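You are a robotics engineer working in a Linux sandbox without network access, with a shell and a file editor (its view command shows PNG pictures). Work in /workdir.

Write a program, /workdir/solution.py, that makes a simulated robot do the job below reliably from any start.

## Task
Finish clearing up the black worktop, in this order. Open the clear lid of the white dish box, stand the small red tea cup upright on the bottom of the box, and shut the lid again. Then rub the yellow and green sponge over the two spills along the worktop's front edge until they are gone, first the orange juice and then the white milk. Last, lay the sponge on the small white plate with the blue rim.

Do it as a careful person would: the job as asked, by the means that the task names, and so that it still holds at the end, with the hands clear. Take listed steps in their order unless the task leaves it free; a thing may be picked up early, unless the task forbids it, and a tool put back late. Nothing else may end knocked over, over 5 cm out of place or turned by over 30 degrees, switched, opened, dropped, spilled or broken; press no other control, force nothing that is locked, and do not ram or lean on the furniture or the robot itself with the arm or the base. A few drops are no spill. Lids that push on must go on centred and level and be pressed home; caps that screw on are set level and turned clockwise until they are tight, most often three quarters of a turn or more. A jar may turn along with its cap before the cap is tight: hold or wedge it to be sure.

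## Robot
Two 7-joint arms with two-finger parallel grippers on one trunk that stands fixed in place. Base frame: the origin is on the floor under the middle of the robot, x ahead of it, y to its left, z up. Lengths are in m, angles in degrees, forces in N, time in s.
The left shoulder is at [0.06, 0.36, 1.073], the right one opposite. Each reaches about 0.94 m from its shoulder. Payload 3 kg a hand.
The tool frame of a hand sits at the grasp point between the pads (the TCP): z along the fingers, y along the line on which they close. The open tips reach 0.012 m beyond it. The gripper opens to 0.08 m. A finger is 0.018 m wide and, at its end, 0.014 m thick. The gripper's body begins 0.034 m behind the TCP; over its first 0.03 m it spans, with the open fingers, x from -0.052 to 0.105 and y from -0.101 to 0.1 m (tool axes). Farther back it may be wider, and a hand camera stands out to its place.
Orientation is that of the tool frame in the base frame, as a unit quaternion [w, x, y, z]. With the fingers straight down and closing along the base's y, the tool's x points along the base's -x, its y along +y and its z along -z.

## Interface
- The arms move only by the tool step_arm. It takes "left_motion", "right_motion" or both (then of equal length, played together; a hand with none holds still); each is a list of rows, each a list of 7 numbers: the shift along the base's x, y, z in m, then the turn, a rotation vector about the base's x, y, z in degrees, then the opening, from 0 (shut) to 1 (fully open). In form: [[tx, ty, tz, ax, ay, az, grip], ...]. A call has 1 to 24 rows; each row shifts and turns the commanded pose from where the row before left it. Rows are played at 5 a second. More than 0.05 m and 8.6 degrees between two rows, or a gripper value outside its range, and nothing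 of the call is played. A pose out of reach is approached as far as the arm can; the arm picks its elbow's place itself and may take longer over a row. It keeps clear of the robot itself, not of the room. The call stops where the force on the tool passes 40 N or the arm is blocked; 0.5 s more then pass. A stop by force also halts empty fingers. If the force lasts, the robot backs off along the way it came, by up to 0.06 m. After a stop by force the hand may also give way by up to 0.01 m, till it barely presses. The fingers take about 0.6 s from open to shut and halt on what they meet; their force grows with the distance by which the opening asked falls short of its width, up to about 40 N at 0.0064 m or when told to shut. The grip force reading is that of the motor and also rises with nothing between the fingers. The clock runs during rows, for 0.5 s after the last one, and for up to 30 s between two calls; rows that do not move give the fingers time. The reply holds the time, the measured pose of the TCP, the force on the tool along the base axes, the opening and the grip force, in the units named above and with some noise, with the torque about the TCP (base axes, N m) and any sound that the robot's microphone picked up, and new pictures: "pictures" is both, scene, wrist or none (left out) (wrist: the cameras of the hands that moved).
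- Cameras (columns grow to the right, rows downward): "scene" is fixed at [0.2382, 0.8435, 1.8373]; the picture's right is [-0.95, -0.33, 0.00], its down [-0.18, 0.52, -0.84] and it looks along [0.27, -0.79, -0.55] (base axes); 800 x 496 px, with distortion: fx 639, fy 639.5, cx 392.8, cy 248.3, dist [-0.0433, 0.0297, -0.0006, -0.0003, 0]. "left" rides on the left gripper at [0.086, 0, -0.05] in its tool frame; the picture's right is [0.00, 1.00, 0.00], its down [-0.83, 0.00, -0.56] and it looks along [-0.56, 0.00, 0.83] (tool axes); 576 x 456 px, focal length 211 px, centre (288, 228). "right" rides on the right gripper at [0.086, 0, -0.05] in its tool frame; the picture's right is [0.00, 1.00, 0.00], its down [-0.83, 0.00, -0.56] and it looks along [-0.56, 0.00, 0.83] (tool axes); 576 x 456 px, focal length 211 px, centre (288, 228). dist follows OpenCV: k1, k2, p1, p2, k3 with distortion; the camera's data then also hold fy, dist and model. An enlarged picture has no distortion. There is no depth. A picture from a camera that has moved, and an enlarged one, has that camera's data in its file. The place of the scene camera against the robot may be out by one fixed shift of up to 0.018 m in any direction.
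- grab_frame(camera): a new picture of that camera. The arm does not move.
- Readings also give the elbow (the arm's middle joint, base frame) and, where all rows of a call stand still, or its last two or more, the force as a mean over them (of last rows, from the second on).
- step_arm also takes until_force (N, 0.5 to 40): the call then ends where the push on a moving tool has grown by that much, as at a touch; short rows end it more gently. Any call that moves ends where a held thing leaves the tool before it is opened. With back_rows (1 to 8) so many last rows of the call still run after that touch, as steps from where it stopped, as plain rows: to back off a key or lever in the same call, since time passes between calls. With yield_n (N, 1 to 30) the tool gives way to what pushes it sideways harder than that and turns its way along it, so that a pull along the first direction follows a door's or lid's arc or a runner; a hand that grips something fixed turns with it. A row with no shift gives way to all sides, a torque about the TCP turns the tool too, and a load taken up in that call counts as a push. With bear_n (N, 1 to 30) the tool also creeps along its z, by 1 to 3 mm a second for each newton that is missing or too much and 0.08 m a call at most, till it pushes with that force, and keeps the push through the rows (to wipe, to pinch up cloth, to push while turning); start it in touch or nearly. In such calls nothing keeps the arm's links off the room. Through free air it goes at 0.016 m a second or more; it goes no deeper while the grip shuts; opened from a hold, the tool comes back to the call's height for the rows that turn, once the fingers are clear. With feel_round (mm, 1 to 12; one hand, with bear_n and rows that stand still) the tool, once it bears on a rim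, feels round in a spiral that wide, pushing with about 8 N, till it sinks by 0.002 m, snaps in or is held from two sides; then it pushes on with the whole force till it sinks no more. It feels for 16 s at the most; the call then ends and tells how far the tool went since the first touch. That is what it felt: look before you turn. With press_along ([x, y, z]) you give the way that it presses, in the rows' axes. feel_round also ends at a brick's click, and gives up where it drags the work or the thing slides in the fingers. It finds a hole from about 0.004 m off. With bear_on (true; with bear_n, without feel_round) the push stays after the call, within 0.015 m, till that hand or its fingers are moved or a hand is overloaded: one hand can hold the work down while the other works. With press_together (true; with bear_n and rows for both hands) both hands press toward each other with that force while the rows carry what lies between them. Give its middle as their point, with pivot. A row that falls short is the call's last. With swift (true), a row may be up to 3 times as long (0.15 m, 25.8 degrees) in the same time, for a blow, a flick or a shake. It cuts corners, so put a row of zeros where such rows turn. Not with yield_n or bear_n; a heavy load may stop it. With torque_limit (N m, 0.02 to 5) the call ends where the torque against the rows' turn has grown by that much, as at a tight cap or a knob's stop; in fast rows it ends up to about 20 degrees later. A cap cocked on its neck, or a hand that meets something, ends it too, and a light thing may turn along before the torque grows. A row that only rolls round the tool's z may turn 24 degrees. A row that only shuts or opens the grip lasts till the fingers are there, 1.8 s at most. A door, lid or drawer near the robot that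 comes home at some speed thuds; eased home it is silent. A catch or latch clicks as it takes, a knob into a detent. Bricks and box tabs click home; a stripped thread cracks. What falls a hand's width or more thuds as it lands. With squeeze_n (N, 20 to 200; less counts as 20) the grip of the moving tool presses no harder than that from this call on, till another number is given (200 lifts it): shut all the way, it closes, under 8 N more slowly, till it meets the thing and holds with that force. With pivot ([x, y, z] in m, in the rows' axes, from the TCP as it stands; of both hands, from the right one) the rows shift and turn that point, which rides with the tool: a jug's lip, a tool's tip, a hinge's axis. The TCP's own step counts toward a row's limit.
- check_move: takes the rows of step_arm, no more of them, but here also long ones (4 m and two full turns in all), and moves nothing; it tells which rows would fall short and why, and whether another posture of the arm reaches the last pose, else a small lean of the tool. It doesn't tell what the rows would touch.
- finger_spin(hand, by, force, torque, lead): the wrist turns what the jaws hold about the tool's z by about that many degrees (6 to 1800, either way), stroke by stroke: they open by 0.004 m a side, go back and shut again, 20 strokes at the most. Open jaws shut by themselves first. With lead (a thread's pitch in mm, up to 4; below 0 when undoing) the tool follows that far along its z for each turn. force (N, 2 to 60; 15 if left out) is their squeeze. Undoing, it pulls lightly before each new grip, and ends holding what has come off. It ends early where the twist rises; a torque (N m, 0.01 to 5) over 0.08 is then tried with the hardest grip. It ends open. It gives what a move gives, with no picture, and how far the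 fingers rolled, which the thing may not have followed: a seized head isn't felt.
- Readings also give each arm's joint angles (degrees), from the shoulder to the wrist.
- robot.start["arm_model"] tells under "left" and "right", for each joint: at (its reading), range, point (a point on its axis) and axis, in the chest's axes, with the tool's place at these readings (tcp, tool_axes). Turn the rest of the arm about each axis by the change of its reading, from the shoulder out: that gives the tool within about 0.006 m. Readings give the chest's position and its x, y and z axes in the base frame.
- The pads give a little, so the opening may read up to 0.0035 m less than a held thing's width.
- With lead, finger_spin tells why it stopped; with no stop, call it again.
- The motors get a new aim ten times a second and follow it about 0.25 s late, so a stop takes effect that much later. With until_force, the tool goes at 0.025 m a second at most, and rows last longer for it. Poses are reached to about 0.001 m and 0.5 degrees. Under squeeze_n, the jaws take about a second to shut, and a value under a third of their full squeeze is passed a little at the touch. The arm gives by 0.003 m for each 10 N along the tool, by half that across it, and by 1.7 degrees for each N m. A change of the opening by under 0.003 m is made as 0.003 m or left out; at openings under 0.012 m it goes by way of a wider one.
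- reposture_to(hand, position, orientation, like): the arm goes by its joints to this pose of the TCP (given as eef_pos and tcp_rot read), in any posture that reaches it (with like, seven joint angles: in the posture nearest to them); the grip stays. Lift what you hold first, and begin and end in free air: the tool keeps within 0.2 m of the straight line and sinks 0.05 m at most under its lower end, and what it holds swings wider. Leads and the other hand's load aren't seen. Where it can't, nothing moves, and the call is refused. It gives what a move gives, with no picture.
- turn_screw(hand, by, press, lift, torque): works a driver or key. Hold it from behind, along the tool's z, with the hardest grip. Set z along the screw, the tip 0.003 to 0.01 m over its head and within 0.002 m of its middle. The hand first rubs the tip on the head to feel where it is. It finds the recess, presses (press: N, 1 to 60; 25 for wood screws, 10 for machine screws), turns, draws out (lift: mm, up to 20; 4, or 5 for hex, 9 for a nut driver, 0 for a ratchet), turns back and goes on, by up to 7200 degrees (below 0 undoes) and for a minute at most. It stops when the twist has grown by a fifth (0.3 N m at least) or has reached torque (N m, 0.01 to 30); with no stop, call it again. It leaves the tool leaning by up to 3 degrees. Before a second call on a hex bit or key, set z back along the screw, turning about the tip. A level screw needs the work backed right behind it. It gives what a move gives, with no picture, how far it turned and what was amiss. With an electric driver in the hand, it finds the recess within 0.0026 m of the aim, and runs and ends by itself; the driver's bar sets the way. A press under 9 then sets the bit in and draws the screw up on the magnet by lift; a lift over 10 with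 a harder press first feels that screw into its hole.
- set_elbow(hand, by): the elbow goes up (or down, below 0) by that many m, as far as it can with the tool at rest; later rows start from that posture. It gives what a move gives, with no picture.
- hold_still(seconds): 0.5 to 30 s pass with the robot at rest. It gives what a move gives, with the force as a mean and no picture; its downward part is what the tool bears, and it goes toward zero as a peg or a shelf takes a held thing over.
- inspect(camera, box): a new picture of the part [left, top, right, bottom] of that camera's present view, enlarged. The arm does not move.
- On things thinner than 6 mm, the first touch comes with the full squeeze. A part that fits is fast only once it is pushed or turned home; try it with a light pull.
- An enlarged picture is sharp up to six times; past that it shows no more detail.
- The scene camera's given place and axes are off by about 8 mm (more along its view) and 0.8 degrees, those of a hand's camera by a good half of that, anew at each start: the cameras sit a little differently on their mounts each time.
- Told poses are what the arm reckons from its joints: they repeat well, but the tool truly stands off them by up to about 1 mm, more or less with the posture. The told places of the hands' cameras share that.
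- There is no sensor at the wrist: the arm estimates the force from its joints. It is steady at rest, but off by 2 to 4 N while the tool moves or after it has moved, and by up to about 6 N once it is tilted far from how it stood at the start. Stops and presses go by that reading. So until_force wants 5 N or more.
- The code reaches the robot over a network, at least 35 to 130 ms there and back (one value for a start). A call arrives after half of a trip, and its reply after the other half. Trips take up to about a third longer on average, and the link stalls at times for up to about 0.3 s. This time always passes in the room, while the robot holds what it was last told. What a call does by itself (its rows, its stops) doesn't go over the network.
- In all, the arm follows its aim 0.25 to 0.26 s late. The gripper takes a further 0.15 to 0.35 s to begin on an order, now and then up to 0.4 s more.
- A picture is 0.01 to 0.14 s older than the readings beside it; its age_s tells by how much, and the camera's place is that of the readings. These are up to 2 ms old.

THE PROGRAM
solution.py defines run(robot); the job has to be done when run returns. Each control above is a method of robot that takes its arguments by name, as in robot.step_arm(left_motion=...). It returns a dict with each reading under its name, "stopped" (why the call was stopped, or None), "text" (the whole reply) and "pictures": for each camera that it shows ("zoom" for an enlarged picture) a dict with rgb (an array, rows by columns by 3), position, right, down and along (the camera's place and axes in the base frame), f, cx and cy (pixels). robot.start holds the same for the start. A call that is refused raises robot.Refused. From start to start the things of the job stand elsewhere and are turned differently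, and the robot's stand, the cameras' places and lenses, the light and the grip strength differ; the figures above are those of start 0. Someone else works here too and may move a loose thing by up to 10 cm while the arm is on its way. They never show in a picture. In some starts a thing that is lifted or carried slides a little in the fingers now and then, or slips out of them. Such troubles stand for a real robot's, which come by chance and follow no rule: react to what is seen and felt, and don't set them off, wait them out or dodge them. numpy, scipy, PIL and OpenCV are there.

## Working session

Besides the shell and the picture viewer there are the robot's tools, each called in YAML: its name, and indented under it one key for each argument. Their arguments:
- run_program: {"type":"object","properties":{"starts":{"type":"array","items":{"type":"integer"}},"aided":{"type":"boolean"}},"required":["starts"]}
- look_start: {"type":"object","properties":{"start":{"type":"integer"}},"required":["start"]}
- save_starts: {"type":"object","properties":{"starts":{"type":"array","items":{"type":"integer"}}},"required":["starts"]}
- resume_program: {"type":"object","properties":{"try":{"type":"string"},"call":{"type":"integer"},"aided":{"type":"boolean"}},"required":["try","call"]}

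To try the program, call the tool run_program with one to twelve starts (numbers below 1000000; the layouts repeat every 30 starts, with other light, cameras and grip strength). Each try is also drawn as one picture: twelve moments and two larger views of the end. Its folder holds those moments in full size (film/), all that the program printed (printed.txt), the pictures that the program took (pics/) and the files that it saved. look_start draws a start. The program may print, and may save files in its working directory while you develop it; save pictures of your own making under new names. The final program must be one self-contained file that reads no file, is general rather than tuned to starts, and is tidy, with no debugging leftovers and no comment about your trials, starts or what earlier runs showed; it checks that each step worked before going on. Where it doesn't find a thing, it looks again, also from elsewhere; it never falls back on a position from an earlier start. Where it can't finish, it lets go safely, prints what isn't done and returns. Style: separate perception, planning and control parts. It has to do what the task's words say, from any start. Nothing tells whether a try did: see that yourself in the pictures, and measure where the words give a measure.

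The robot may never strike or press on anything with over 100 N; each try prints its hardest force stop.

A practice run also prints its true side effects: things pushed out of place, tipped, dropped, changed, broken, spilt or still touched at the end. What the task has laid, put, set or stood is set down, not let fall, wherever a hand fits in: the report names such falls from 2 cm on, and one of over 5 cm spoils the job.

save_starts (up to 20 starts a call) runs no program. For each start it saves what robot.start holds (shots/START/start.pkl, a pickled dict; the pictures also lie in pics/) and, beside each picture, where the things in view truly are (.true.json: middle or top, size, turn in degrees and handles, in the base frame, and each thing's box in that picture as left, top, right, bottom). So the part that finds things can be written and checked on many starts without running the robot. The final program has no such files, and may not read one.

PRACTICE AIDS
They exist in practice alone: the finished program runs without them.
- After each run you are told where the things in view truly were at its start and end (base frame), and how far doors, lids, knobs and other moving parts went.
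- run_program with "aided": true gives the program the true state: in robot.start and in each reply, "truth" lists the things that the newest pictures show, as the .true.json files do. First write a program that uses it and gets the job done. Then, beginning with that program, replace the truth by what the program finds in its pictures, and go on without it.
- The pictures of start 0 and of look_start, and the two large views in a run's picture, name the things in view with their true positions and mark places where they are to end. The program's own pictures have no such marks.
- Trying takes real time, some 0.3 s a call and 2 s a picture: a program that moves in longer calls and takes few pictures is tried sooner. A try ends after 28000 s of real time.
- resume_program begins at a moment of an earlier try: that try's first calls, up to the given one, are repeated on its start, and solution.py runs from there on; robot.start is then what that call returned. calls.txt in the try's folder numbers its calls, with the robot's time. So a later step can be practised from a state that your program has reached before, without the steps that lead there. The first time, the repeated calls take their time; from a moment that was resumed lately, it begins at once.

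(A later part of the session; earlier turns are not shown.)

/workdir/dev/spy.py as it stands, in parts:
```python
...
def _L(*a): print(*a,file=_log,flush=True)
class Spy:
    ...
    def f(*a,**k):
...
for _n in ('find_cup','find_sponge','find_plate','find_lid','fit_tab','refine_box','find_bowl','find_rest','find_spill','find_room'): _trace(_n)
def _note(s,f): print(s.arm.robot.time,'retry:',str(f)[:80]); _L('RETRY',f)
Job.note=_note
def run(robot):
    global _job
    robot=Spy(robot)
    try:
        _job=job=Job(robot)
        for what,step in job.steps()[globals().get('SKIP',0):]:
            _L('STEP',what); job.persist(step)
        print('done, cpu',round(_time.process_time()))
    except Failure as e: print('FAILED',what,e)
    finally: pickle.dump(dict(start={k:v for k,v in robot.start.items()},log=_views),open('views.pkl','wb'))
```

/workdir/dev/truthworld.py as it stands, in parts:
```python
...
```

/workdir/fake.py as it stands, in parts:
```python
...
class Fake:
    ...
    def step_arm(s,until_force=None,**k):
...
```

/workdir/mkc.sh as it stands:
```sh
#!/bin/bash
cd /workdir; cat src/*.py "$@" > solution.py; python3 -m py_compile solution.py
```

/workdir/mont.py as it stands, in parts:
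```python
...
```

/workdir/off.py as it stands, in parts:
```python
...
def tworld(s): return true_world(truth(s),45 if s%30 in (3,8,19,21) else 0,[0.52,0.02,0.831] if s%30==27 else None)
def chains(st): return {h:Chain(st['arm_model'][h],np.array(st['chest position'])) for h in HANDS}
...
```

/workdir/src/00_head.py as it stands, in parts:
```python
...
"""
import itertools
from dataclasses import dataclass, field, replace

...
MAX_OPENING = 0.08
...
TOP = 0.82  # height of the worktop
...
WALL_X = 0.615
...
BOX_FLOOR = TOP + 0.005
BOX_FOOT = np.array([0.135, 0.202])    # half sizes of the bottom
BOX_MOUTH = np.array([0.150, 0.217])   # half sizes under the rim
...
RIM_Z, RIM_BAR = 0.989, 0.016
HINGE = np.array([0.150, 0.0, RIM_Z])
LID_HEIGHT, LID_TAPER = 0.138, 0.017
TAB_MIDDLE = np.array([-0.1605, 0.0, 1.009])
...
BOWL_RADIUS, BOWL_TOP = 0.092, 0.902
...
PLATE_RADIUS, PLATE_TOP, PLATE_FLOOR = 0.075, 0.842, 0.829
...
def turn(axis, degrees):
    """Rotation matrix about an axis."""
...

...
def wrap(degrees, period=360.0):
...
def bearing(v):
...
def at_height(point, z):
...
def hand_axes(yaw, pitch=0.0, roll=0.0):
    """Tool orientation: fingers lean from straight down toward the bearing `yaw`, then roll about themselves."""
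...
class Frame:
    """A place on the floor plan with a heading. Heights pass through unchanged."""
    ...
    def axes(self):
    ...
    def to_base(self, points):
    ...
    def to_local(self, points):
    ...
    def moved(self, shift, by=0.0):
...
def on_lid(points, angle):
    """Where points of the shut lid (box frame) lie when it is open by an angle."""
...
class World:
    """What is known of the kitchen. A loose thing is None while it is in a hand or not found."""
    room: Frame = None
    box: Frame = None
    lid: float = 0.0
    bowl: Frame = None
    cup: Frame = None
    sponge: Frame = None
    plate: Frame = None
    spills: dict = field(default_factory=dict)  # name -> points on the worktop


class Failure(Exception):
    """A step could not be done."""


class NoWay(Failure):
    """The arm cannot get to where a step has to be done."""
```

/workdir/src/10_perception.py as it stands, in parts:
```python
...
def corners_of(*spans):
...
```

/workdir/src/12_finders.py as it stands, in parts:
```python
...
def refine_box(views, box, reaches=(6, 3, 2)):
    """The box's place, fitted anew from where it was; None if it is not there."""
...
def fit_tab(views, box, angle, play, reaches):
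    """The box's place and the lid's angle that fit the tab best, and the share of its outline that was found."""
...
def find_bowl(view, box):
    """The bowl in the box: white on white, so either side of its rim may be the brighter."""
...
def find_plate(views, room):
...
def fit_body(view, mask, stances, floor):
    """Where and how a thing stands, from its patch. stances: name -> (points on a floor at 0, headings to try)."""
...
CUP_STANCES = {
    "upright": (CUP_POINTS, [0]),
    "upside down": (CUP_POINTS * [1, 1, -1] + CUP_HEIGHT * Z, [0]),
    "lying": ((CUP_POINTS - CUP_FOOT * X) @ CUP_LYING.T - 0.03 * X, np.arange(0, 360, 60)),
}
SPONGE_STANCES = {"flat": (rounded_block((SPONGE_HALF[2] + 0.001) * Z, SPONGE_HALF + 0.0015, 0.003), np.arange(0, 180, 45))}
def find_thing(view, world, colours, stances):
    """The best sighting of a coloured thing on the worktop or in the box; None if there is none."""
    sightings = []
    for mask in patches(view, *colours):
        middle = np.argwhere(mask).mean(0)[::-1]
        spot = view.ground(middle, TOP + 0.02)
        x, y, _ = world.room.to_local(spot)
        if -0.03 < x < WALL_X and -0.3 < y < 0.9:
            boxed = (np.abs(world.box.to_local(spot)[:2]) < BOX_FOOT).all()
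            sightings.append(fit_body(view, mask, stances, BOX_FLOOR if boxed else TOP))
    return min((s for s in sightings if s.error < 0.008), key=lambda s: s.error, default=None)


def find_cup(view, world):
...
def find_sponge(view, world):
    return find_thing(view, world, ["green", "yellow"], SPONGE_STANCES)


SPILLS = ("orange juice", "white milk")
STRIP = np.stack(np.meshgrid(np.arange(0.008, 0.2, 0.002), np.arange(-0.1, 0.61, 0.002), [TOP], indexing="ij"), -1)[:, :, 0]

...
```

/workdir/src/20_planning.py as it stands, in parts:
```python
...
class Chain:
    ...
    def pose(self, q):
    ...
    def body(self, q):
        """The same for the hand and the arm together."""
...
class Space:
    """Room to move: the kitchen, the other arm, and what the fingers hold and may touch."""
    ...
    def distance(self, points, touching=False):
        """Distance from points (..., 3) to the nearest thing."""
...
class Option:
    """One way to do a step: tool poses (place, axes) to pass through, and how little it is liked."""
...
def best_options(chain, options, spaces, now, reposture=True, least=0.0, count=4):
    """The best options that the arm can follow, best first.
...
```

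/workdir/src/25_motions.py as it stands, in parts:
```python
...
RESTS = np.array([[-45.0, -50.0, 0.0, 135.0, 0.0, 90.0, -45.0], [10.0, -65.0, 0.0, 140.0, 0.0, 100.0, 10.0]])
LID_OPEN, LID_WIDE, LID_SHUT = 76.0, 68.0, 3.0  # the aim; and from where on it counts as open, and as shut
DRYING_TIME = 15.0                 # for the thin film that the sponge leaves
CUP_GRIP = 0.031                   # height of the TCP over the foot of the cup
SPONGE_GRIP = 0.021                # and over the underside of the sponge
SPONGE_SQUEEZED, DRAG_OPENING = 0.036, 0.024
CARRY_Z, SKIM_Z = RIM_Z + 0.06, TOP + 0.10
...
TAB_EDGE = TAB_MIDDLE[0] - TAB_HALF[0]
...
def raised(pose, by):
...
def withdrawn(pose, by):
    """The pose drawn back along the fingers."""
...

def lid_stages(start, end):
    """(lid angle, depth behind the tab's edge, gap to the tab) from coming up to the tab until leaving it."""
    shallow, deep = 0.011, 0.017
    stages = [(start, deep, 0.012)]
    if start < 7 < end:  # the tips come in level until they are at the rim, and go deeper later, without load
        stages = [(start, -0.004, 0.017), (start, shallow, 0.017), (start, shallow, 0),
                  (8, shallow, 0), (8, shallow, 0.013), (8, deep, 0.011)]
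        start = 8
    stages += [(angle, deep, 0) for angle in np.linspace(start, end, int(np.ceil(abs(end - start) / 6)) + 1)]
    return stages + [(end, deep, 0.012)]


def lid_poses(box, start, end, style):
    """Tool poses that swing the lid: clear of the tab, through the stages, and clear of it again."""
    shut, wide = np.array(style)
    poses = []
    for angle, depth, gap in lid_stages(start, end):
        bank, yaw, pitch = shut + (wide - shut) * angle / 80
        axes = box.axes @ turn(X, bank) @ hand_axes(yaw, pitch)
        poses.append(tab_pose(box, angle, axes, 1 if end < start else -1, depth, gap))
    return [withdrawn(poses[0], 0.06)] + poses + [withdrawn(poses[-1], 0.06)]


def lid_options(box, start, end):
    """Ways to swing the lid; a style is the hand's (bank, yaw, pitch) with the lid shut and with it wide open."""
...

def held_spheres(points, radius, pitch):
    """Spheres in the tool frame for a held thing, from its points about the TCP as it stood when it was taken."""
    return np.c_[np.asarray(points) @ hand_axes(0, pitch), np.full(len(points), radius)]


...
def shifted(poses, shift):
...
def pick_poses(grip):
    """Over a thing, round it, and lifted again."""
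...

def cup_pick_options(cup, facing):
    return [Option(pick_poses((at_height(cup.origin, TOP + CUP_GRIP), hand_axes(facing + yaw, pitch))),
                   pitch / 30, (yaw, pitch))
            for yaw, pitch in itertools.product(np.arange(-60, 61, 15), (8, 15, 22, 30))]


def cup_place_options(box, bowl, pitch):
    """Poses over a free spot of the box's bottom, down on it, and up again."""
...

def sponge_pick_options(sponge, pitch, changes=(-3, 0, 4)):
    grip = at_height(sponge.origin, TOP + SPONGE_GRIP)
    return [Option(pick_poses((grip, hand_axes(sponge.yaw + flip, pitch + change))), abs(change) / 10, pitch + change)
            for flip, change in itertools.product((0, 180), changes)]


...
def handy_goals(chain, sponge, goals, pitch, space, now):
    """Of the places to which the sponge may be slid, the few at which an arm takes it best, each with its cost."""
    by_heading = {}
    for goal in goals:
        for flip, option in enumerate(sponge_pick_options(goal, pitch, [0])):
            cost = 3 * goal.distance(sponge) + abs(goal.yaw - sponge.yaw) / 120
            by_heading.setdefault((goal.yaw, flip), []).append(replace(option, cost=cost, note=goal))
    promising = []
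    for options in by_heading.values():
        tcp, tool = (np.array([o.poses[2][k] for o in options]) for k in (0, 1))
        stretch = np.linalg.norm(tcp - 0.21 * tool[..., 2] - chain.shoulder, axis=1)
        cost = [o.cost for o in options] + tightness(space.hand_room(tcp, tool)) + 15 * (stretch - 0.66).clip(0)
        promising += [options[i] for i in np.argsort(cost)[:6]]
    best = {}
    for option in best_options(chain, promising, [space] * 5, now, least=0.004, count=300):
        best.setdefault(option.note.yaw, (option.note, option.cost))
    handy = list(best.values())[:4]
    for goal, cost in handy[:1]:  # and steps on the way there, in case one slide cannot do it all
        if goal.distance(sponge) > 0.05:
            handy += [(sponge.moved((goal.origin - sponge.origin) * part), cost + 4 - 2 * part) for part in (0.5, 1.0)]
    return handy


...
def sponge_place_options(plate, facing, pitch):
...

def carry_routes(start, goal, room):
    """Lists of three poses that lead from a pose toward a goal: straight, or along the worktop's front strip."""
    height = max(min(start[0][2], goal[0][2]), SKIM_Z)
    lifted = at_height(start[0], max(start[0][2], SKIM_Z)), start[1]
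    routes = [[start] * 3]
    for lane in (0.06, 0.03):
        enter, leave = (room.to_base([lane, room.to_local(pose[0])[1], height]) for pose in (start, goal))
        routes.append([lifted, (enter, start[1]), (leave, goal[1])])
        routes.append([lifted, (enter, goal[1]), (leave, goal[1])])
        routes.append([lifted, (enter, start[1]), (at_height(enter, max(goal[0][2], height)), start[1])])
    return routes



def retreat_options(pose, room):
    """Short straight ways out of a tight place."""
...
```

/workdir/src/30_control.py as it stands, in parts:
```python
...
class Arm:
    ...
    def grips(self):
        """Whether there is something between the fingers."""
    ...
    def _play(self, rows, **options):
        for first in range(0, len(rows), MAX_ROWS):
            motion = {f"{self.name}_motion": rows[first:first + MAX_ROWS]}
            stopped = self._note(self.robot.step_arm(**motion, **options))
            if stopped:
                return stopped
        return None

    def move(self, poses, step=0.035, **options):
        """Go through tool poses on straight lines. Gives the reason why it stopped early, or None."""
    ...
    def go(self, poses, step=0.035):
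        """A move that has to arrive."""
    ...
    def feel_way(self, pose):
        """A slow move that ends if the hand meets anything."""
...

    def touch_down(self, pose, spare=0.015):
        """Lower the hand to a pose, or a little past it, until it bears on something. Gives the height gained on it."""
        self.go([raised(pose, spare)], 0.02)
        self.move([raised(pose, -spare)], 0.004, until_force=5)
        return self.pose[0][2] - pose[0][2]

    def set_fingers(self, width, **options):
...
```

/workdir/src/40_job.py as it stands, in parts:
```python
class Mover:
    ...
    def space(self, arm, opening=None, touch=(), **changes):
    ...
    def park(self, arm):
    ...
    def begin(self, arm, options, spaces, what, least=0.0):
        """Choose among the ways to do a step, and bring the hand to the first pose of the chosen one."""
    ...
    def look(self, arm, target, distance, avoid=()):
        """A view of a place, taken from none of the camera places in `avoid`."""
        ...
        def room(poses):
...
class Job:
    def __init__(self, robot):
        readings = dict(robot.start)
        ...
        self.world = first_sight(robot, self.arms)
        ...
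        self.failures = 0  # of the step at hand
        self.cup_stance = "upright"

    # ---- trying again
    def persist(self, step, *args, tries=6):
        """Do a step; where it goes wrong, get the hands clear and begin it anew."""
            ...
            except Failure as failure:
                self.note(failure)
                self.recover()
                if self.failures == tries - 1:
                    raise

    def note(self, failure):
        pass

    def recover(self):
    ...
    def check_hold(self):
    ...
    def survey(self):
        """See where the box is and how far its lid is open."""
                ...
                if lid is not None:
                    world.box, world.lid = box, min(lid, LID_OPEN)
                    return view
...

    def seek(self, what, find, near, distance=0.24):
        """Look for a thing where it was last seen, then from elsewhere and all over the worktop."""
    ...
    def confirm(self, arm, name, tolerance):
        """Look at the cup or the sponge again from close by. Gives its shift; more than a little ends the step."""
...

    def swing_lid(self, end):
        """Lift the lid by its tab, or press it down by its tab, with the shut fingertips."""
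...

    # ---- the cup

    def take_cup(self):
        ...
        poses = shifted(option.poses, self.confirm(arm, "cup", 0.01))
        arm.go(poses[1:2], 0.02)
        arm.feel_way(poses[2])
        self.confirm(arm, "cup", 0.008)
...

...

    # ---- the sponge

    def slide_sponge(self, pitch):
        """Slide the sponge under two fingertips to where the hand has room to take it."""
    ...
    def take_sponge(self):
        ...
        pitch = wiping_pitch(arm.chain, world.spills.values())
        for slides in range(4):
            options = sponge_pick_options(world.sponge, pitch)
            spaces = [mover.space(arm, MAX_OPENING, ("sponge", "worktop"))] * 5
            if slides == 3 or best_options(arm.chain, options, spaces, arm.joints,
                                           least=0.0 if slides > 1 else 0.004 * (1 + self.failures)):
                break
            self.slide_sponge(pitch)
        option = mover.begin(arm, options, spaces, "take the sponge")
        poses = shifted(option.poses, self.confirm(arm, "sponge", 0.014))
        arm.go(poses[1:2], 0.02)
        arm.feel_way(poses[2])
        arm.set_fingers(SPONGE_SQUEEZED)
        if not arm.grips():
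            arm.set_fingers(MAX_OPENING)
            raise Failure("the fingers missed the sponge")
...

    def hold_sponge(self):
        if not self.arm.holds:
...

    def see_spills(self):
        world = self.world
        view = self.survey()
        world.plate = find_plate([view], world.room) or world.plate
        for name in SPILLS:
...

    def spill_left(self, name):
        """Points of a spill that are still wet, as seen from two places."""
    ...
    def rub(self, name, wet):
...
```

View /workdir/v/a.png

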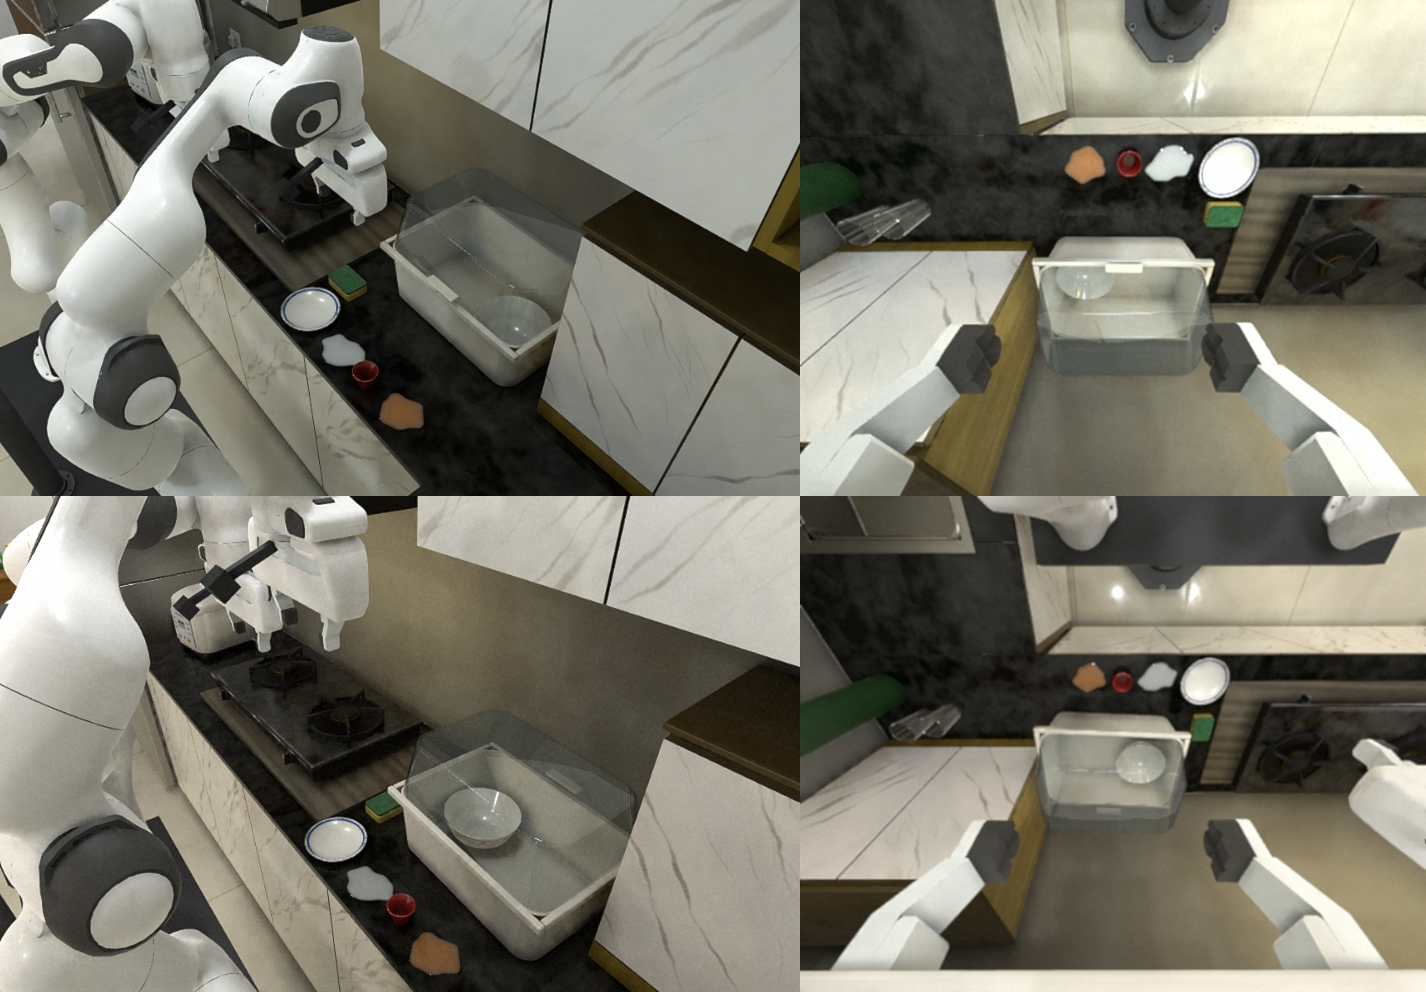

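```bash
cd /workdir && cp -r src src_027 && python3 - <<'E'
def sub(f,a,b):
    s=open(f).read(); assert s.count(a)==1,(f,a,s.count(a)); open(f,'w').write(s.replace(a,b))
M='src/25_motions.py'; J='src/40_job.py'
sub(M,'''LID_OPEN, LID_WIDE, LID_SHUT = 76.0, 68.0, 3.0  # the aim; and from where on it counts as open, and as shut
''','''LID_OPEN, LID_AJAR = 76.0, 8.0     # angles to which the lid is swung
LID_WIDE, LID_SHUT = 68.0, 2.0     # and from which on it counts as open, and as shut
''')
sub(M,'SPONGE_SQUEEZED, DRAG_OPENING = 0.036, 0.024','SPONGE_SQUEEZED, DRAG_OPENING, PINCH_OPENING = 0.036, 0.024, 0.026')
sub(M,'''    if start < 7 < end:  # the tips come in level until they are at the rim, and go deeper later, without load
        stages = [(start, -0.004, 0.017), (start, shallow, 0.017), (start, shallow, 0),
                  (8, shallow, 0), (8, shallow, 0.013), (8, deep, 0.011)]
        start = 8
''','''    if start < LID_AJAR < end:  # the tips come in level until they are at the rim, and go deeper later, without load
        stages = [(start, -0.004, 0.017), (start, shallow, 0.017), (start, shallow, 0),
                  (LID_AJAR, shallow, 0), (LID_AJAR, shallow, 0.013), (LID_AJAR, deep, 0.011)]
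        start = LID_AJAR
''')
sub(M,'''def held_spheres(''','''def lid_overhang(world):
    """How far the open lid would reach into the wall behind the box; below 0 it is clear of it."""
    crown = corners_of(*np.outer(BOX_MOUTH - LID_TAPER, (-1, 1)), [RIM_Z + LID_HEIGHT])
    return world.room.to_local(world.box.to_base(on_lid(crown, LID_OPEN)))[:, 0].max() - WALL_X


def pinch_poses(box, lid, shift, style):
    """Tool poses that take the lid's tab between the fingertips, draw the box along by it and leave it again."""
    def holding(angle):
        return box.to_base(on_lid([TAB_EDGE + 0.002, 0, TAB_MIDDLE[2] + 0.002], angle)), box.axes @ hand_axes(*style)

    there = shifted([holding(2.0)], shift)[0]
    return [withdrawn(holding(lid), 0.07), holding(lid), holding(2.0), there, withdrawn(there, 0.05)]


def pinch_options(box, lid, shift):
    return [Option(pinch_poses(box, lid, shift, style), abs(style[0]) / 20 + abs(style[1] - 76) / 12, style)
            for style in itertools.product((-24, -12, 0, 12, 24), (64, 70, 76, 82), (-90, 90))]


def held_spheres(''')
sub(J,'''        self.cup_stance = "upright"
''','''        self.box_home = None  # where the box belongs while it is drawn forward
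''')
sub(J,'''                self.note(failure)
                self.recover()
                if self.failures == tries - 1:
                    raise

    def note(self, failure):
        pass
''','''                self.recover()
                if self.failures == tries - 1:
                    raise
                print(f"Trying again, as {failure}.")
''')
s=open(J).read()
a=s.index('    def swing_lid(self, end):'); b=s.index('    # ---- the cup')
s=s[:a]+'''    def sight_tab(self):
        """From close before the tab, see more exactly where it is."""
        world, view = self.world, self.arm.view()
        if world.lid:
            box, lid, share = fit_tab([view], world.box, world.lid, 0.006, (14, 8, 4, 2))
        else:
            box, lid, share = refine_box([view], world.box), 0.0, 1.0
        if not box or share < 0.5 or box.distance(world.box) > 0.02:
            raise Failure("the lid's tab is not where it was")
        world.box, world.lid = box, max(lid, 0.0)

    def swing_lid(self, end):
        """Lift the lid by its tab, or press it down by its tab, with the shut fingertips."""
        arm, world, mover = self.arm, self.world, self.mover
        arm.set_fingers(0.0)
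        angles = [world.lid] + [angle for angle, _, _ in lid_stages(world.lid, end)] + [end]
        spaces = [mover.space(arm, touch=("lid", "rim"), lid=angle) for angle in angles]
        style = mover.begin(arm, lid_options(world.box, world.lid, end), spaces, "swing the lid", -0.003).note
        self.sight_tab()
        poses = lid_poses(world.box, world.lid, end, style)
        try:
            arm.go(poses[:2], 0.02)
            arm.go(poses[2:-3], 0.012)
            if end:
                arm.go(poses[-3:-2], 0.005)
            else:
                arm.go([raised(poses[-3], 0.009)], 0.005)
                arm.move(poses[-3:-2], 0.0015, until_force=6)
            arm.go(poses[-2:-1], 0.02)
        finally:
            hand = world.box.to_local(arm.pose[0]) - HINGE
            world.lid = float(np.clip(np.degrees(np.arctan2(hand[2], -hand[0])), *sorted((world.lid, end))))
            arm.move([withdrawn(arm.aim, 0.06)], 0.02)
        world.lid = end

    def shift_box(self, shift):
        """Slide the box by the tab of its lid, which is left just ajar."""
        arm, world, mover = self.arm, self.world, self.mover
        arm.set_fingers(PINCH_OPENING)
        spaces = ([mover.space(arm, touch=("lid", "rim"))] * 2
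                  + [mover.space(arm, touch=("lid", "rim"), lid=2.0, box=world.box.moved(by)) for by in
                     (0 * shift, min(0 * shift, shift, key=lambda by: -by @ world.box.axes[:, 0]), shift)])
        style = mover.begin(arm, pinch_options(world.box, world.lid, shift), spaces, "take the lid's tab").note
        self.sight_tab()
        poses = pinch_poses(world.box, world.lid, shift, style)
        try:
            arm.go(poses[:2], 0.01)
            arm.set_fingers(0.0, squeeze_n=40)
            if arm.width < 0.004:
                raise Failure("the fingers missed the lid's tab")
            arm.go(poses[2:4], 0.007)
            world.box, world.lid = world.box.moved(shift), 2.0
        finally:
            arm.set_fingers(PINCH_OPENING)
            arm.move([withdrawn(arm.aim, 0.05)], 0.02)
        self.survey()

    def open_lid(self):
        world = self.world
        self.survey()
        if world.lid < LID_WIDE:
            if lid_overhang(world) > -0.005:
                self.box_home = self.box_home or world.box
                self.shift_box(-(lid_overhang(world) + 0.03) * world.room.axes[:, 0])
            if lid_overhang(world) > -0.005:
                raise Failure("the box is still too near the wall")
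            self.swing_lid(LID_OPEN)
            self.survey()
        if world.lid < LID_WIDE:
            raise Failure("the lid did not stay open")

    def shut_lid(self):
        """Bring the lid down till it is ajar, put the box back if it was moved, and press the lid shut."""
        world = self.world
        self.survey()
        if world.lid > 2 * LID_AJAR:
            self.swing_lid(LID_AJAR)
        if self.box_home and self.box_home.distance(world.box) > 0.03:
            self.shift_box(self.box_home.origin - world.box.origin - 0.012 * world.room.axes[:, 0])
            if self.box_home.distance(world.box) > 0.03:
                raise Failure("the box is not back in its place")
        self.swing_lid(0.0)
        self.survey()
        if world.lid > LID_SHUT + 0.5 * self.failures:
            raise Failure("the lid did not shut")

'''+s[b:]
s=s.replace("world.box, world.lid = box, min(lid, LID_OPEN)","world.box, world.lid = box, min(lid, LID_OPEN) * (lid > LID_SHUT)")
open(J,'w').write(s)
sub(M,'''def lid_stages(start, end):
    """(lid angle, depth behind the tab's edge, gap to the tab) from coming up to the tab until leaving it."""
''','''def lid_stages(start, end):
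    """(lid angle, depth behind the tab's edge, gap to the tab) from coming up to the tab until leaving it."""
    start = start if end else max(start, 3.0)
''')
sub(M,'1 if end < start else -1','1 if end <= start else -1')
sub('dev/spy.py','''def _note(s,f): print(s.arm.robot.time,'retry:',str(f)[:80]); _L('RETRY',f)
Job.note=_note
''','''_print=print
def print(*a,**k):
    if 'file' not in k and str(a[0]).startswith('Trying'): _L('RETRY',*a); a=(_job.arm.robot.time,a[0][:110])
    _print(*a,**k)
''')
E
cat > t17.py <<'E'
from off import *
st=start(25); ch=chains(st); T=tworld(25); c,r=ch['left'].body(RESTS[0]); other=(c[0],r)
print(lid_overhang(T),lid_overhang(tworld(0)))
for lid,box,shift in ((0,T.box,-0.13*X),(8,T.box.moved((-0.13,0)),0.118*X)):
    spaces=[Space(replace(T,lid=l,box=box.moved(by)),other,0.026,("lid","rim")) for l,by in ((lid,0*X),(lid,0*X),(2,0*X),(2,shift.clip(0)),(2,shift))]
    b=best_options(ch['right'],pinch_options(box,lid,shift),spaces,RESTS[0],count=100); print(len(b))
    for o in b[:3]: print(o.note,o.cost,o.clearance,o.posture.round(),o.final.round())
E
python3 t17.py
```

```text
0.10276138839790616 -0.03021186199910686
45
(-24, 76, -90) 2.752210064418556 0.012771736770868302 [-78. -73.  95. 143.   2. -14. -12.] [-56. -73.  90. 162.   4. -12. -12.]
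(-24, 76, -90) 2.7775373722911 0.012771736770868302 [-78. -74.  93. 143.  -8. -14.  -3.] [-56. -74.  87. 162.  -7. -12.  -3.]
(-24, 76, -90) 2.7820445207262443 0.012771736770868302 [-78. -72.  97. 143.  12. -14. -21.] [-56. -72.  93. 162.  15. -12. -21.]
56
(-24, 76, -90) 2.4691465078556876 0.015416074484586715 [-50. -71.  85. 163.  14.  -7. -26.] [-79. -71.  97. 142.  12. -15. -23.]
(-24, 76, -90) 2.4915799691467 0.015416074484586715 [-50. -71.  79. 163. -10.  -7.  -7.] [-79. -73.  92. 143.  -9. -15.  -4.]
(-24, 76, -90) 2.4962302823156723 0.015416074484586715 [-49. -71.  81. 163.  -2.  -7. -13.] [-79. -72.  93. 143.  -2. -15. -10.]
```

```bash
cd /workdir && python3 - <<'E'
def sub(f,a,b):
    s=open(f).read(); assert s.count(a)==1,(f,a,s.count(a)); open(f,'w').write(s.replace(a,b))
M='src/25_motions.py'; J='src/40_job.py'; F='src/12_finders.py'; C='src/30_control.py'; H='src/00_head.py'
sub(J,'''        spaces = ([mover.space(arm, touch=("lid", "rim"))] * 2
                  + [mover.space(arm, touch=("lid", "rim"), lid=2.0, box=world.box.moved(by)) for by in
                     (0 * shift, min(0 * shift, shift, key=lambda by: -by @ world.box.axes[:, 0]), shift)])
''','''        before, after = (mover.space(arm, touch=("lid", "rim"), box=box) for box in (world.box, world.box.moved(shift)))
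        spaces = [before] * 3 + [after if shift @ world.box.axes[:, 0] > 0 else before, after]
''')
sub(H,'''    spills: dict = field(default_factory=dict)  # name -> points on the worktop
''','''    spills: dict = field(default_factory=dict)  # name -> points on the worktop

    def in_box(self, point):
        return bool((np.abs(self.box.to_local(point)[:2]) < BOX_FOOT).all())

    def floor(self, point):
        """The height of what a small thing stands on at a place."""
        if self.plate and self.plate.distance(Frame(*point[:2])) < PLATE_RADIUS - 0.02:
            return PLATE_FLOOR
        return BOX_FLOOR if self.in_box(point) else TOP
''')
sub(F,'''            boxed = (np.abs(world.box.to_local(spot)[:2]) < BOX_FOOT).all()
            sightings.append(fit_body(view, mask, stances, BOX_FLOOR if boxed else TOP))
''','''            sightings.append(fit_body(view, mask, stances, world.floor(spot)))
''')
sub(F,'''    return find_thing(view, world, ["green", "yellow"], SPONGE_STANCES)
''','''    return (find_thing(view, world, ["green", "yellow"], SPONGE_STANCES)
            or find_thing(view, world, ["yellow", "green"], SPONGE_STANCES))
''')
sub(M,'''def cup_pick_options(cup, facing):
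    return [Option(pick_poses((at_height(cup.origin, TOP + CUP_GRIP), hand_axes(facing + yaw, pitch))),
                   pitch / 30, (yaw, pitch))
            for yaw, pitch in itertools.product(np.arange(-60, 61, 15), (8, 15, 22, 30))]
''','''def cup_pick_options(world):
    grip = at_height(world.cup.origin, world.floor(world.cup.origin) + CUP_GRIP)
    return [Option(pick_poses((grip, hand_axes(world.room.yaw + yaw, pitch))), pitch / 30 + (abs(yaw) > 60), pitch)
            for yaw, pitch in itertools.product(np.arange(-105, 106, 15), (8, 15, 22, 30))]


def cup_turn_options(world, stance):
    """Ways to lift a fallen cup, tilt its mouth upward and set it down again.

    Where the hand has no room for that, the cup is only brought to where it has: to the box's free end,
    lying along the box, or to the worktop's front strip, lying across it.
    """
    cup, floor, lying = world.cup, world.floor(world.cup.origin), stance == "lying"
    body = CUP_STANCES[stance][0] @ cup.axes.T
    grip = at_height(cup.origin, floor) + body.mean(0)
    if world.in_box(grip):
        side = -np.sign(world.box.to_local(world.bowl.origin)[1])
        spots, handy = world.box.to_base([(0, side * y, floor) for y in (0.04, 0.08)]), world.box.yaw + 90
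    else:
        y = np.clip(world.room.to_local(grip)[1], 0.05, 0.28)
        spots, handy = world.room.to_base([(x, y, TOP) for x in (0.06, 0.08)]), world.room.yaw
    round_about = cup.yaw + np.arange(0, 360, 30)
    ways = [(yaw, pitch, roll, tilt, swing, abs(pitch + tilt / 2) / 60 + abs(swing) / 60 + (tilt in (56, 80)))
            for yaw, pitch, roll, tilt, swing in itertools.product(
                [cup.yaw] if lying else round_about, np.arange(-70, 11, 10), (0, 180),
                (73, 56) if lying else (100, 80), np.arange(-60, 61, 30) if lying else [0])]
    ways += [(yaw, pitch, 0, 0, wrap(handy - cup.yaw, 180) * lying, 8 + abs(wrap(yaw - cup.yaw, 180)) / 45)
             for yaw, pitch in itertools.product(round_about, (0, 15, 30))]
    options = []
    for yaw, pitch, roll, tilt, swing, cost in ways:
        axes, twist = hand_axes(yaw, pitch, roll), turn(Z, yaw + swing) @ turn(Y, -tilt) @ turn(Z, -yaw)
        height = -((body - body.mean(0)) @ twist.T)[:, 2].min()
        for spot in [*spots, at_height(grip, floor)][:3 if tilt else 2]:
            down = spot + height * Z, twist @ axes
            options.append(Option(pick_poses((grip, axes))[:4] + pick_poses(down)[1:], cost))
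    return options
''')
sub(M,'''def sponge_pick_options(sponge, pitch, changes=(-3, 0, 4)):
    grip = at_height(sponge.origin, TOP + SPONGE_GRIP)
''','''def sponge_pick_options(sponge, pitch, floor=TOP, changes=(-3, 0, 4)):
    grip = at_height(sponge.origin, floor + SPONGE_GRIP)
''')
sub(M,'sponge_pick_options(goal, pitch, [0])','sponge_pick_options(goal, pitch, changes=[0])')
sub(M,'''def carry_routes(''','''def set_aside_options(world, height, pitch):
    """Poses over a spot of the worktop's front strip, a dry one if there is any, and down on it."""
    options = []
    for y, yaw in itertools.product(np.arange(-0.05, 0.41, 0.03), (0, -30, 30)):
        down = world.room.to_base([0.075, y, TOP + height]), hand_axes(world.room.yaw + yaw, pitch)
        wet = any(np.linalg.norm((spill - down[0])[:, :2], axis=1).min() < 0.04 for spill in world.spills.values())
        options.append(Option([raised(down, 0.05), down], 3 * wet + abs(y - 0.27) + abs(yaw) / 60))
    return options


def carry_routes(''')
sub(M,'''    return routes



def retreat''','''    return routes


def retreat''')
sub(C,'def touch_down(self, pose, spare=0.015):','def touch_down(self, pose, spare=0.025):')
sub(C,'''        self.move([raised(pose, -spare)], 0.004, until_force=5)''','''        self.move([raised(pose, -0.015)], 0.004, until_force=5)''')
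sub(C,'''            stopped = self._note(self.robot.step_arm(**motion, **options))
''','''            try:
                stopped = self._note(self.robot.step_arm(**motion, **options))
            except self.robot.Refused as refusal:
                self.aim, stopped = self.pose, str(refusal)
''')
s=open(J).read()
a=s.index('    # ---- the cup'); b=s.index('    # ---- the sponge')
s=s[:a]+'''    # ---- taking and putting down

    def close_on(self, name, poses, tolerance):
        """From over the cup or the sponge, bring the open fingers round it. Gives the poses as they were corrected."""
        poses = shifted(poses, self.confirm(self.arm, name, tolerance))
        self.arm.go(poses[1:2], 0.02)
        self.arm.feel_way(poses[2])
        if name == "cup":
            self.confirm(self.arm, name, 0.008)
        self.arm.set_fingers(0.0 if name == "cup" else SPONGE_SQUEEZED, squeeze_n=20)
        if not self.arm.grips():
            self.arm.set_fingers(MAX_OPENING)
            raise Failure(f"the fingers missed the {name}")
        return poses

    def put_down(self, poses, opening=MAX_OPENING):
        """Lower what the hand holds along poses until it rests, let it go, and go back the same way."""
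        arm, down = self.arm, poses[-1]
        arm.go(poses[:-1], 0.02)
        self.check_hold()
        height = arm.touch_down(down)
        if not -0.012 < height < 0.02:
            arm.go(poses[-2::-1], 0.02)
            raise Failure(f"the {arm.holds} did not come to rest")
        if arm.holds == "sponge":  # it is let spring back first
            arm.go([raised(down, height + 0.003)], 0.005)
        arm.set_fingers(opening)
        setattr(self.world, arm.holds, Frame(*down[0][:2], bearing(down[1][:, 0])))
        arm.holds = None
        arm.go(poses[-2::-1], 0.025)

    def set_aside(self):
        """Put down on the worktop whatever is still in the hand."""
        arm = self.arm
        if arm.holds:
            options = set_aside_options(self.world, CUP_GRIP if arm.holds == "cup" else SPONGE_GRIP, arm.grip_pitch)
            spaces = [self.mover.space(arm, MAX_OPENING, ("worktop",))] * 2
            self.put_down(self.mover.begin(arm, options, spaces, f"put the {arm.holds} down").poses)
        self.mover.park(arm)

    # ---- the cup

    def see_cup(self):
        """Find the cup, and tell how it stands."""
        seen = self.seek("tea cup", lambda view: find_cup(view, self.world), self.world.cup)
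        self.world.cup = seen.place
        return seen.stance

    def right_cup(self, stance):
        """Turn a fallen cup toward upright."""
        arm, world, mover = self.arm, self.world, self.mover
        spaces = [mover.space(arm, touch=("cup", "worktop"))] * 4 + [mover.space(arm, touch=("worktop",), cup=None)] * 4
        poses = mover.begin(arm, cup_turn_options(world, stance), spaces, "turn the cup upright").poses
        lifted = self.close_on("cup", poses, 0.01)[3]
        try:
            arm.go([lifted, poses[4]], 0.02)
        finally:
            arm.move([raised(arm.aim, -0.04)], 0.004, until_force=5)
            arm.set_fingers(MAX_OPENING)
            world.cup = Frame(*arm.pose[0][:2])
        arm.go(poses[-2:], 0.02)

    def take_cup(self):
        arm, world, mover = self.arm, self.world, self.mover
        spaces = [mover.space(arm, touch=("cup",))] * 3 + [mover.space(arm, 0.055, cup=None)] * 2
        option = mover.begin(arm, cup_pick_options(world), spaces, "take the cup")
        poses = self.close_on("cup", option.poses, 0.01)
        arm.holds, arm.grip_pitch, world.cup = "cup", option.note, None
        arm.go(poses[3:], 0.02)

    def stow_cup(self):
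        arm, world, mover = self.arm, self.world, self.mover
        if not arm.holds:
            arm.set_fingers(MAX_OPENING)
            world.bowl = find_bowl(mover.look(arm, world.box.to_base([-0.02, 0, BOX_FLOOR]), 0.36), world.box)
        for _ in range(6):
            if not arm.holds:
                stance = self.see_cup()
                if stance != "upright":
                    self.right_cup(stance)
                    continue
                if world.in_box(world.cup.origin) and world.cup.distance(world.bowl) > BOWL_RADIUS / 2:
                    return
                self.take_cup()
            self.check_hold()
            options = cup_place_options(world.box, world.bowl, arm.grip_pitch)
            spaces = [mover.space(arm, MAX_OPENING, ("worktop",))] * 2
            self.put_down(mover.begin(arm, options, spaces, "put the cup down").poses)
        raise Failure("the cup does not stand in the box")

'''+s[b:]
a=s.index('''        for slides in range(4):'''); b=s.index('    def hold_sponge')
s=s[:a]+'''        for slides in range(4):
            floor = world.floor(world.sponge.origin)
            options = sponge_pick_options(world.sponge, pitch, floor)
            spaces = [mover.space(arm, MAX_OPENING, ("sponge", "worktop", "plate")[:2 + (floor == PLATE_FLOOR)])] * 5
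            if slides == 3 or best_options(arm.chain, options, spaces, arm.joints,
                                           least=0.0 if slides > 1 else 0.004 * (1 + self.failures)):
                break
            self.slide_sponge(pitch)
        option = mover.begin(arm, options, spaces, "take the sponge")
        poses = self.close_on("sponge", option.poses, 0.014)
        arm.holds, arm.grip_pitch, world.sponge = "sponge", option.note, None
        arm.go(poses[3:], 0.02)

'''+s[b:]
a=s.index('''        arm.go(poses[1:2], 0.02)
        height = arm.touch_down(poses[2])'''); b=s.index('''        view = self.survey()
        plate, seen''')
s=s[:a]+'''        self.put_down(poses, 0.075)
'''+s[b:]
s+='''

def run(robot):
    try:
        job = Job(robot)
    except Failure as failure:
        print(f"Nothing is done, as {failure}.")
        return
    steps = job.steps()
    for done, (_, step) in enumerate(steps):
        try:
            job.persist(step)
        except Failure as failure:
            print(f"Not done, as {failure}: {'; '.join(what for what, _ in steps[done:])}.")
            with contextlib.suppress(Failure):
                job.persist(job.set_aside)
            return
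    print("The worktop is cleared.")
'''
open(J,'w').write(s)
sub(H,'import itertools\n','import contextlib\nimport itertools\n')
s=open('dev/spy.py').read()
a=s.index('def run(robot):')
s=s[:a]+'''_run=run
_init=Job.__init__
def _ji(s,robot):
    global _job
    _init(s,robot); _job=s
Job.__init__=_ji
_steps=Job.steps
def _js(s):
    def w(what,f):
        def g(): _L('STEP',what); f()
        return g
    st=_steps(s)
    if 'PATCH' in globals(): st=PATCH(s,st)
    return [(what,w(what,f)) for what,f in st]
Job.steps=_js
def run(robot):
    robot=Spy(robot)
    try: _run(robot); print('cpu',round(_time.process_time()))
    finally: pickle.dump(dict(start={k:v for k,v in robot.start.items()},log=_views),open('views.pkl','wb'))
'''
open('dev/spy.py','w').write(s)
E
./mkc.sh dev/spy.py && python3 -m pyflakes solution.py 2>&1 | head; sed -n '/def see_spills/,$p' src/40_job.py
```

```text
python3.13: No module named pyflakes
    def see_spills(self):
        world = self.world
        view = self.survey()
        world.plate = find_plate([view], world.room) or world.plate
        for name in SPILLS:
            found = find_spill(view, world, name)
            world.spills[name] = found if found is not None else self.seek(
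                name, lambda view: (spill := find_spill(view, world, name)) is not None and [spill], None)[0]

    def spill_left(self, name):
        """Points of a spill that are still wet, as seen from two places."""
        arm, world, views = self.arm, self.world, []
        for _ in range(2):
            views.append(self.mover.look(arm, world.spills[name].mean(0), 0.22, [view.place for view in views]))
            plate = find_plate(views[-1:], world.room)
            if plate and (not world.plate or plate.distance(world.plate) > 0.008):
                world.plate = plate
        return find_rest(views, world, name)

    def rub(self, name, wet):
        arm, world = self.arm, self.world
        space = self.mover.space(arm, touch=("worktop",))
        options = wipe_options(wet, world.room, space, arm.grip_pitch)
        poses = self.mover.begin(arm, options, [space] * 16, f"wipe up the {name}").poses
        height = arm.touch_down(poses[1])
        self.check_hold()
        arm.go([raised(pose, height) for pose in poses[2:-1]], 0.02)
        arm.go(poses[-1:], 0.02)
        arm.wait(DRYING_TIME)

    def wipe(self, name):
        self.hold_sponge()
        for rubs in range(5):
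            wet = self.spill_left(name)
            if len(wet) < 4:
                return
            if rubs < 4:
                self.rub(name, wet)
        raise Failure(f"some of the {name} is left")

    def lay_sponge(self):
        arm, world, mover = self.arm, self.world, self.mover
        self.hold_sponge()
        world.plate = self.seek("plate", lambda view: find_plate([view], world.room), world.plate, 0.22)
        spaces = [mover.space(arm, 0.075, ("plate", "worktop"))] * 3
        options = sponge_place_options(world.plate, world.room.yaw, arm.grip_pitch)
        poses = mover.begin(arm, options, spaces, "lay the sponge down").poses
        plate = find_plate([arm.view()], world.room) or world.plate
        if plate.distance(world.plate) > 0.01:
            world.plate = plate
            raise Failure("the plate has moved")
        self.put_down(poses, 0.075)
        view = self.survey()
        plate, seen = find_plate([view], world.room), find_sponge(view, world)
        world.plate, world.sponge = plate or world.plate, seen and seen.place
        if not seen or seen.place.distance(world.plate) > 0.035:
            raise Failure("the sponge does not lie on the plate")

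    def steps(self):
        return [("open the lid", self.open_lid), ("stand the cup in the box", self.stow_cup),
                ("shut the lid", self.shut_lid), ("find the spills", self.see_spills),
                *[(f"wipe up the {name}", lambda name=name: self.wipe(name)) for name in SPILLS],
                ("lay the sponge on the plate", self.lay_sponge)]


def run(robot):
    try:
        job = Job(robot)
    except Failure as failure:
        print(f"Nothing is done, as {failure}.")
        return
    steps = job.steps()
    for done, (_, step) in enumerate(steps):
        try:
            job.persist(step)
        except Failure as failure:
            print(f"Not done, as {failure}: {'; '.join(what for what, _ in steps[done:])}.")
            with contextlib.suppress(Failure):
                job.persist(job.set_aside)
            return
    print("The worktop is cleared.")
```

```bash
cd /workdir && python3 - <<'E'
def sub(f,a,b):
    s=open(f).read(); assert s.count(a)==1,(f,a,s.count(a)); open(f,'w').write(s.replace(a,b))
J='src/40_job.py'; M='src/25_motions.py'
sub(J,'''        self.hold_sponge()
        for rubs in range(5):
            wet = self.spill_left(name)
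            if len(wet) < 4:
                return
            if rubs < 4:
                self.rub(name, wet)
        raise Failure(f"some of the {name} is left")
''','''        """Rub until a spill is gone. A drop or two that the sponge cannot get at is given up in the end."""
        self.hold_sponge()
        for rubs in range(5):
            wet = self.spill_left(name)
            if len(wet) * STRIP_STEP ** 2 < (A_DROP if self.failures < 2 else FEW_DROPS):
                return
            if rubs < 4:
                self.rub(name, wet)
        raise Failure(f"some of the {name} is left")
''')
sub(M,'''DRYING_TIME =''','''A_DROP, FEW_DROPS = 15e-6, 150e-6  # wet areas
DRYING_TIME =''')
sub('src/12_finders.py','''STRIP = np.stack(np.meshgrid(np.arange(0.008, 0.2, 0.002), np.arange(-0.1, 0.61, 0.002), [TOP], indexing="ij"), -1)[:, :, 0]''','''STRIP_STEP = 0.002
STRIP = np.stack(np.meshgrid(np.arange(0.008, 0.2, STRIP_STEP), np.arange(-0.1, 0.61, STRIP_STEP), [TOP],
                             indexing="ij"), -1)[:, :, 0]''')
s=open(J).read()
a=s.index('    def lay_sponge(self):'); b=s.index('    def steps(self):')
s=s[:a]+'''    def sponge_on_plate(self):
        world = self.world
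        world.plate = self.seek("plate", lambda view: find_plate([view], world.room), world.plate, 0.28)
        seen = find_sponge(self.arm.view(), world)
        world.sponge = seen.place if seen else world.sponge
        return bool(seen) and seen.place.distance(world.plate) < 0.03

    def lay_sponge(self):
        arm, world, mover = self.arm, self.world, self.mover
        if not arm.holds and self.sponge_on_plate():
            return
        self.hold_sponge()
        world.plate = self.seek("plate", lambda view: find_plate([view], world.room), world.plate, 0.22)
        spaces = [mover.space(arm, 0.075, ("plate", "worktop"))] * 3
        options = sponge_place_options(world.plate, world.room.yaw, arm.grip_pitch)
        poses = mover.begin(arm, options, spaces, "lay the sponge down").poses
        plate = find_plate([arm.view()], world.room) or world.plate
        if plate.distance(world.plate) > 0.01:
            world.plate = plate
            raise Failure("the plate has moved")
        self.put_down(poses, 0.075)
        if not self.sponge_on_plate():
            raise Failure("the sponge does not lie on the plate")

'''+s[b:]
open(J,'w').write(s)
E
./mkc.sh dev/spy.py
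```

```text
(no output)
```

run_program:
  starts: [145,158]

```text
start 145: the program ran to its end; ended at 413 s after 227 calls; force stops 0; side effects: none; picture: runs/028_start145/film.png
truly, at the start (base frame, m): dish box lid middle [0.866, -0.258, 1.081], turned to -0.0 degrees (shut 0.0, open 80.0); tea cup middle [0.499, -0.24, 0.842], turned -90.0 degrees; dish box top [0.869, -0.258, 0.825], turned -91.0 degrees; sponge middle [0.649, 0.039, 0.836]; plate middle [0.52, 0.02, 0.831], turned -90.0 degrees; cooker hood fan switch middle [0.552, 0.195, 1.559], slid to -0.0 (shut 0.0, open 0.014); cooker hood light switch middle [0.552, 0.235, 1.559], slid to -0.0 (shut 0.0, open 0.014)
truly, at the end (base frame, m): dish box lid middle [0.849, -0.256, 1.081], turned to -0.0 degrees (shut 0.0, open 80.0); tea cup middle [0.869, -0.218, 0.847], turned -166.0 degrees; dish box top [0.852, -0.256, 0.825], turned -91.0 degrees; sponge middle [0.52, 0.02, 0.844]; plate middle [0.52, 0.02, 0.831], turned -90.0 degrees; gas hob right knob middle [0.565, 0.335, 0.88], turned to 0.0 degrees (shut 0.0, open 160.0)
truly, parts that move: dish box lid turns from 0 (shut) to 80 (open) degrees: -0 at the start, -0 to 76.8 on the way, -0 at the end; cooker hood fan switch slides from 0 (shut) to 14 (open) mm: -0 at the start, -0 to -0 on the way, -0 at the end; cooker hood light switch slides from 0 (shut) to 14 (open) mm: -0 at the start, -0 to -0 on the way, -0 at the end; dish cupboard door turns from 0 (shut) to 88 (open) degrees: 0 at the start, 0 to 0 on the way, 0 at the end; bowl cupboard door turns from 0 (shut) to 92 (open) degrees: 0 at the start, 0 to 0 on the way, 0 at the end; gas hob right knob turns from 0 (shut) to 160 (open)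 degrees: 0 at the start, 0 to 0 on the way, 0 at the end
107.6 Trying again, as the right arm has no way to turn the cup upright.
181.1 Trying again, as the lid's tab is not where it was.
195.6 Trying again, as the lid's tab is not where it was.
257.3 STOP step_arm stopped in row 2 (right hand): the held thing left the tool; the commanded pose is now the measured one
The worktop is cleared.
cpu 49

start 158: the program ran to its end; ended at 305 s after 170 calls; force stops 0; side effects: none; picture: runs/028_start158/film.png
truly, at the start (base frame, m): dish box lid middle [0.758, 0.355, 1.081], turned to -0.0 degrees (shut 0.0, open 80.0); tea cup middle [0.56, 0.243, 0.842], turned 127.0 degrees; dish box top [0.76, 0.357, 0.825], turned -45.0 degrees; sponge middle [0.483, 0.548, 0.836]; plate middle [0.389, 0.417, 0.831], turned -45.0 degrees
truly, at the end (base frame, m): dish box lid middle [0.758, 0.355, 1.081], turned to -0.0 degrees (shut 0.0, open 80.0); tea cup middle [0.749, 0.39, 0.847], turned 78.0 degrees; sponge middle [0.389, 0.419, 0.843]; plate middle [0.389, 0.417, 0.831], turned -45.0 degrees; gas hob right knob middle [0.198, 0.672, 0.88], turned to 0.0 degrees (shut 0.0, open 160.0); dish box middle [0.76, 0.357, 0.904], turned -45.0 degrees; sink tap spout middle [0.556, -0.869, 1.097], turned to 0.0 degrees (shut -5.0, open 90.0)
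truly, parts that move: dish box lid turns from 0 (shut) to 80 (open) degrees: -0 at the start, -0 to 76 on the way, -0 at the end; dish cupboard door turns from 0 (shut) to 88 (open) degrees: 0 at the start, 0 to 0 on the way, 0 at the end; bowl cupboard door turns from 0 (shut) to 92 (open) degrees: 0 at the start, 0 to 0 on the way, 0 at the end; gas hob right knob turns from 0 (shut) to 160 (open) degrees: 0 at the start, 0 to 0 on the way, 0 at the end; sink tap spout turns from -5 (shut) to 90 (open) degrees: 0 at the start, 0 to 0 on the way, 0 at the end
86.5 Trying again, as the left arm has no way to turn the cup upright.
The worktop is cleared.
cpu 35
```

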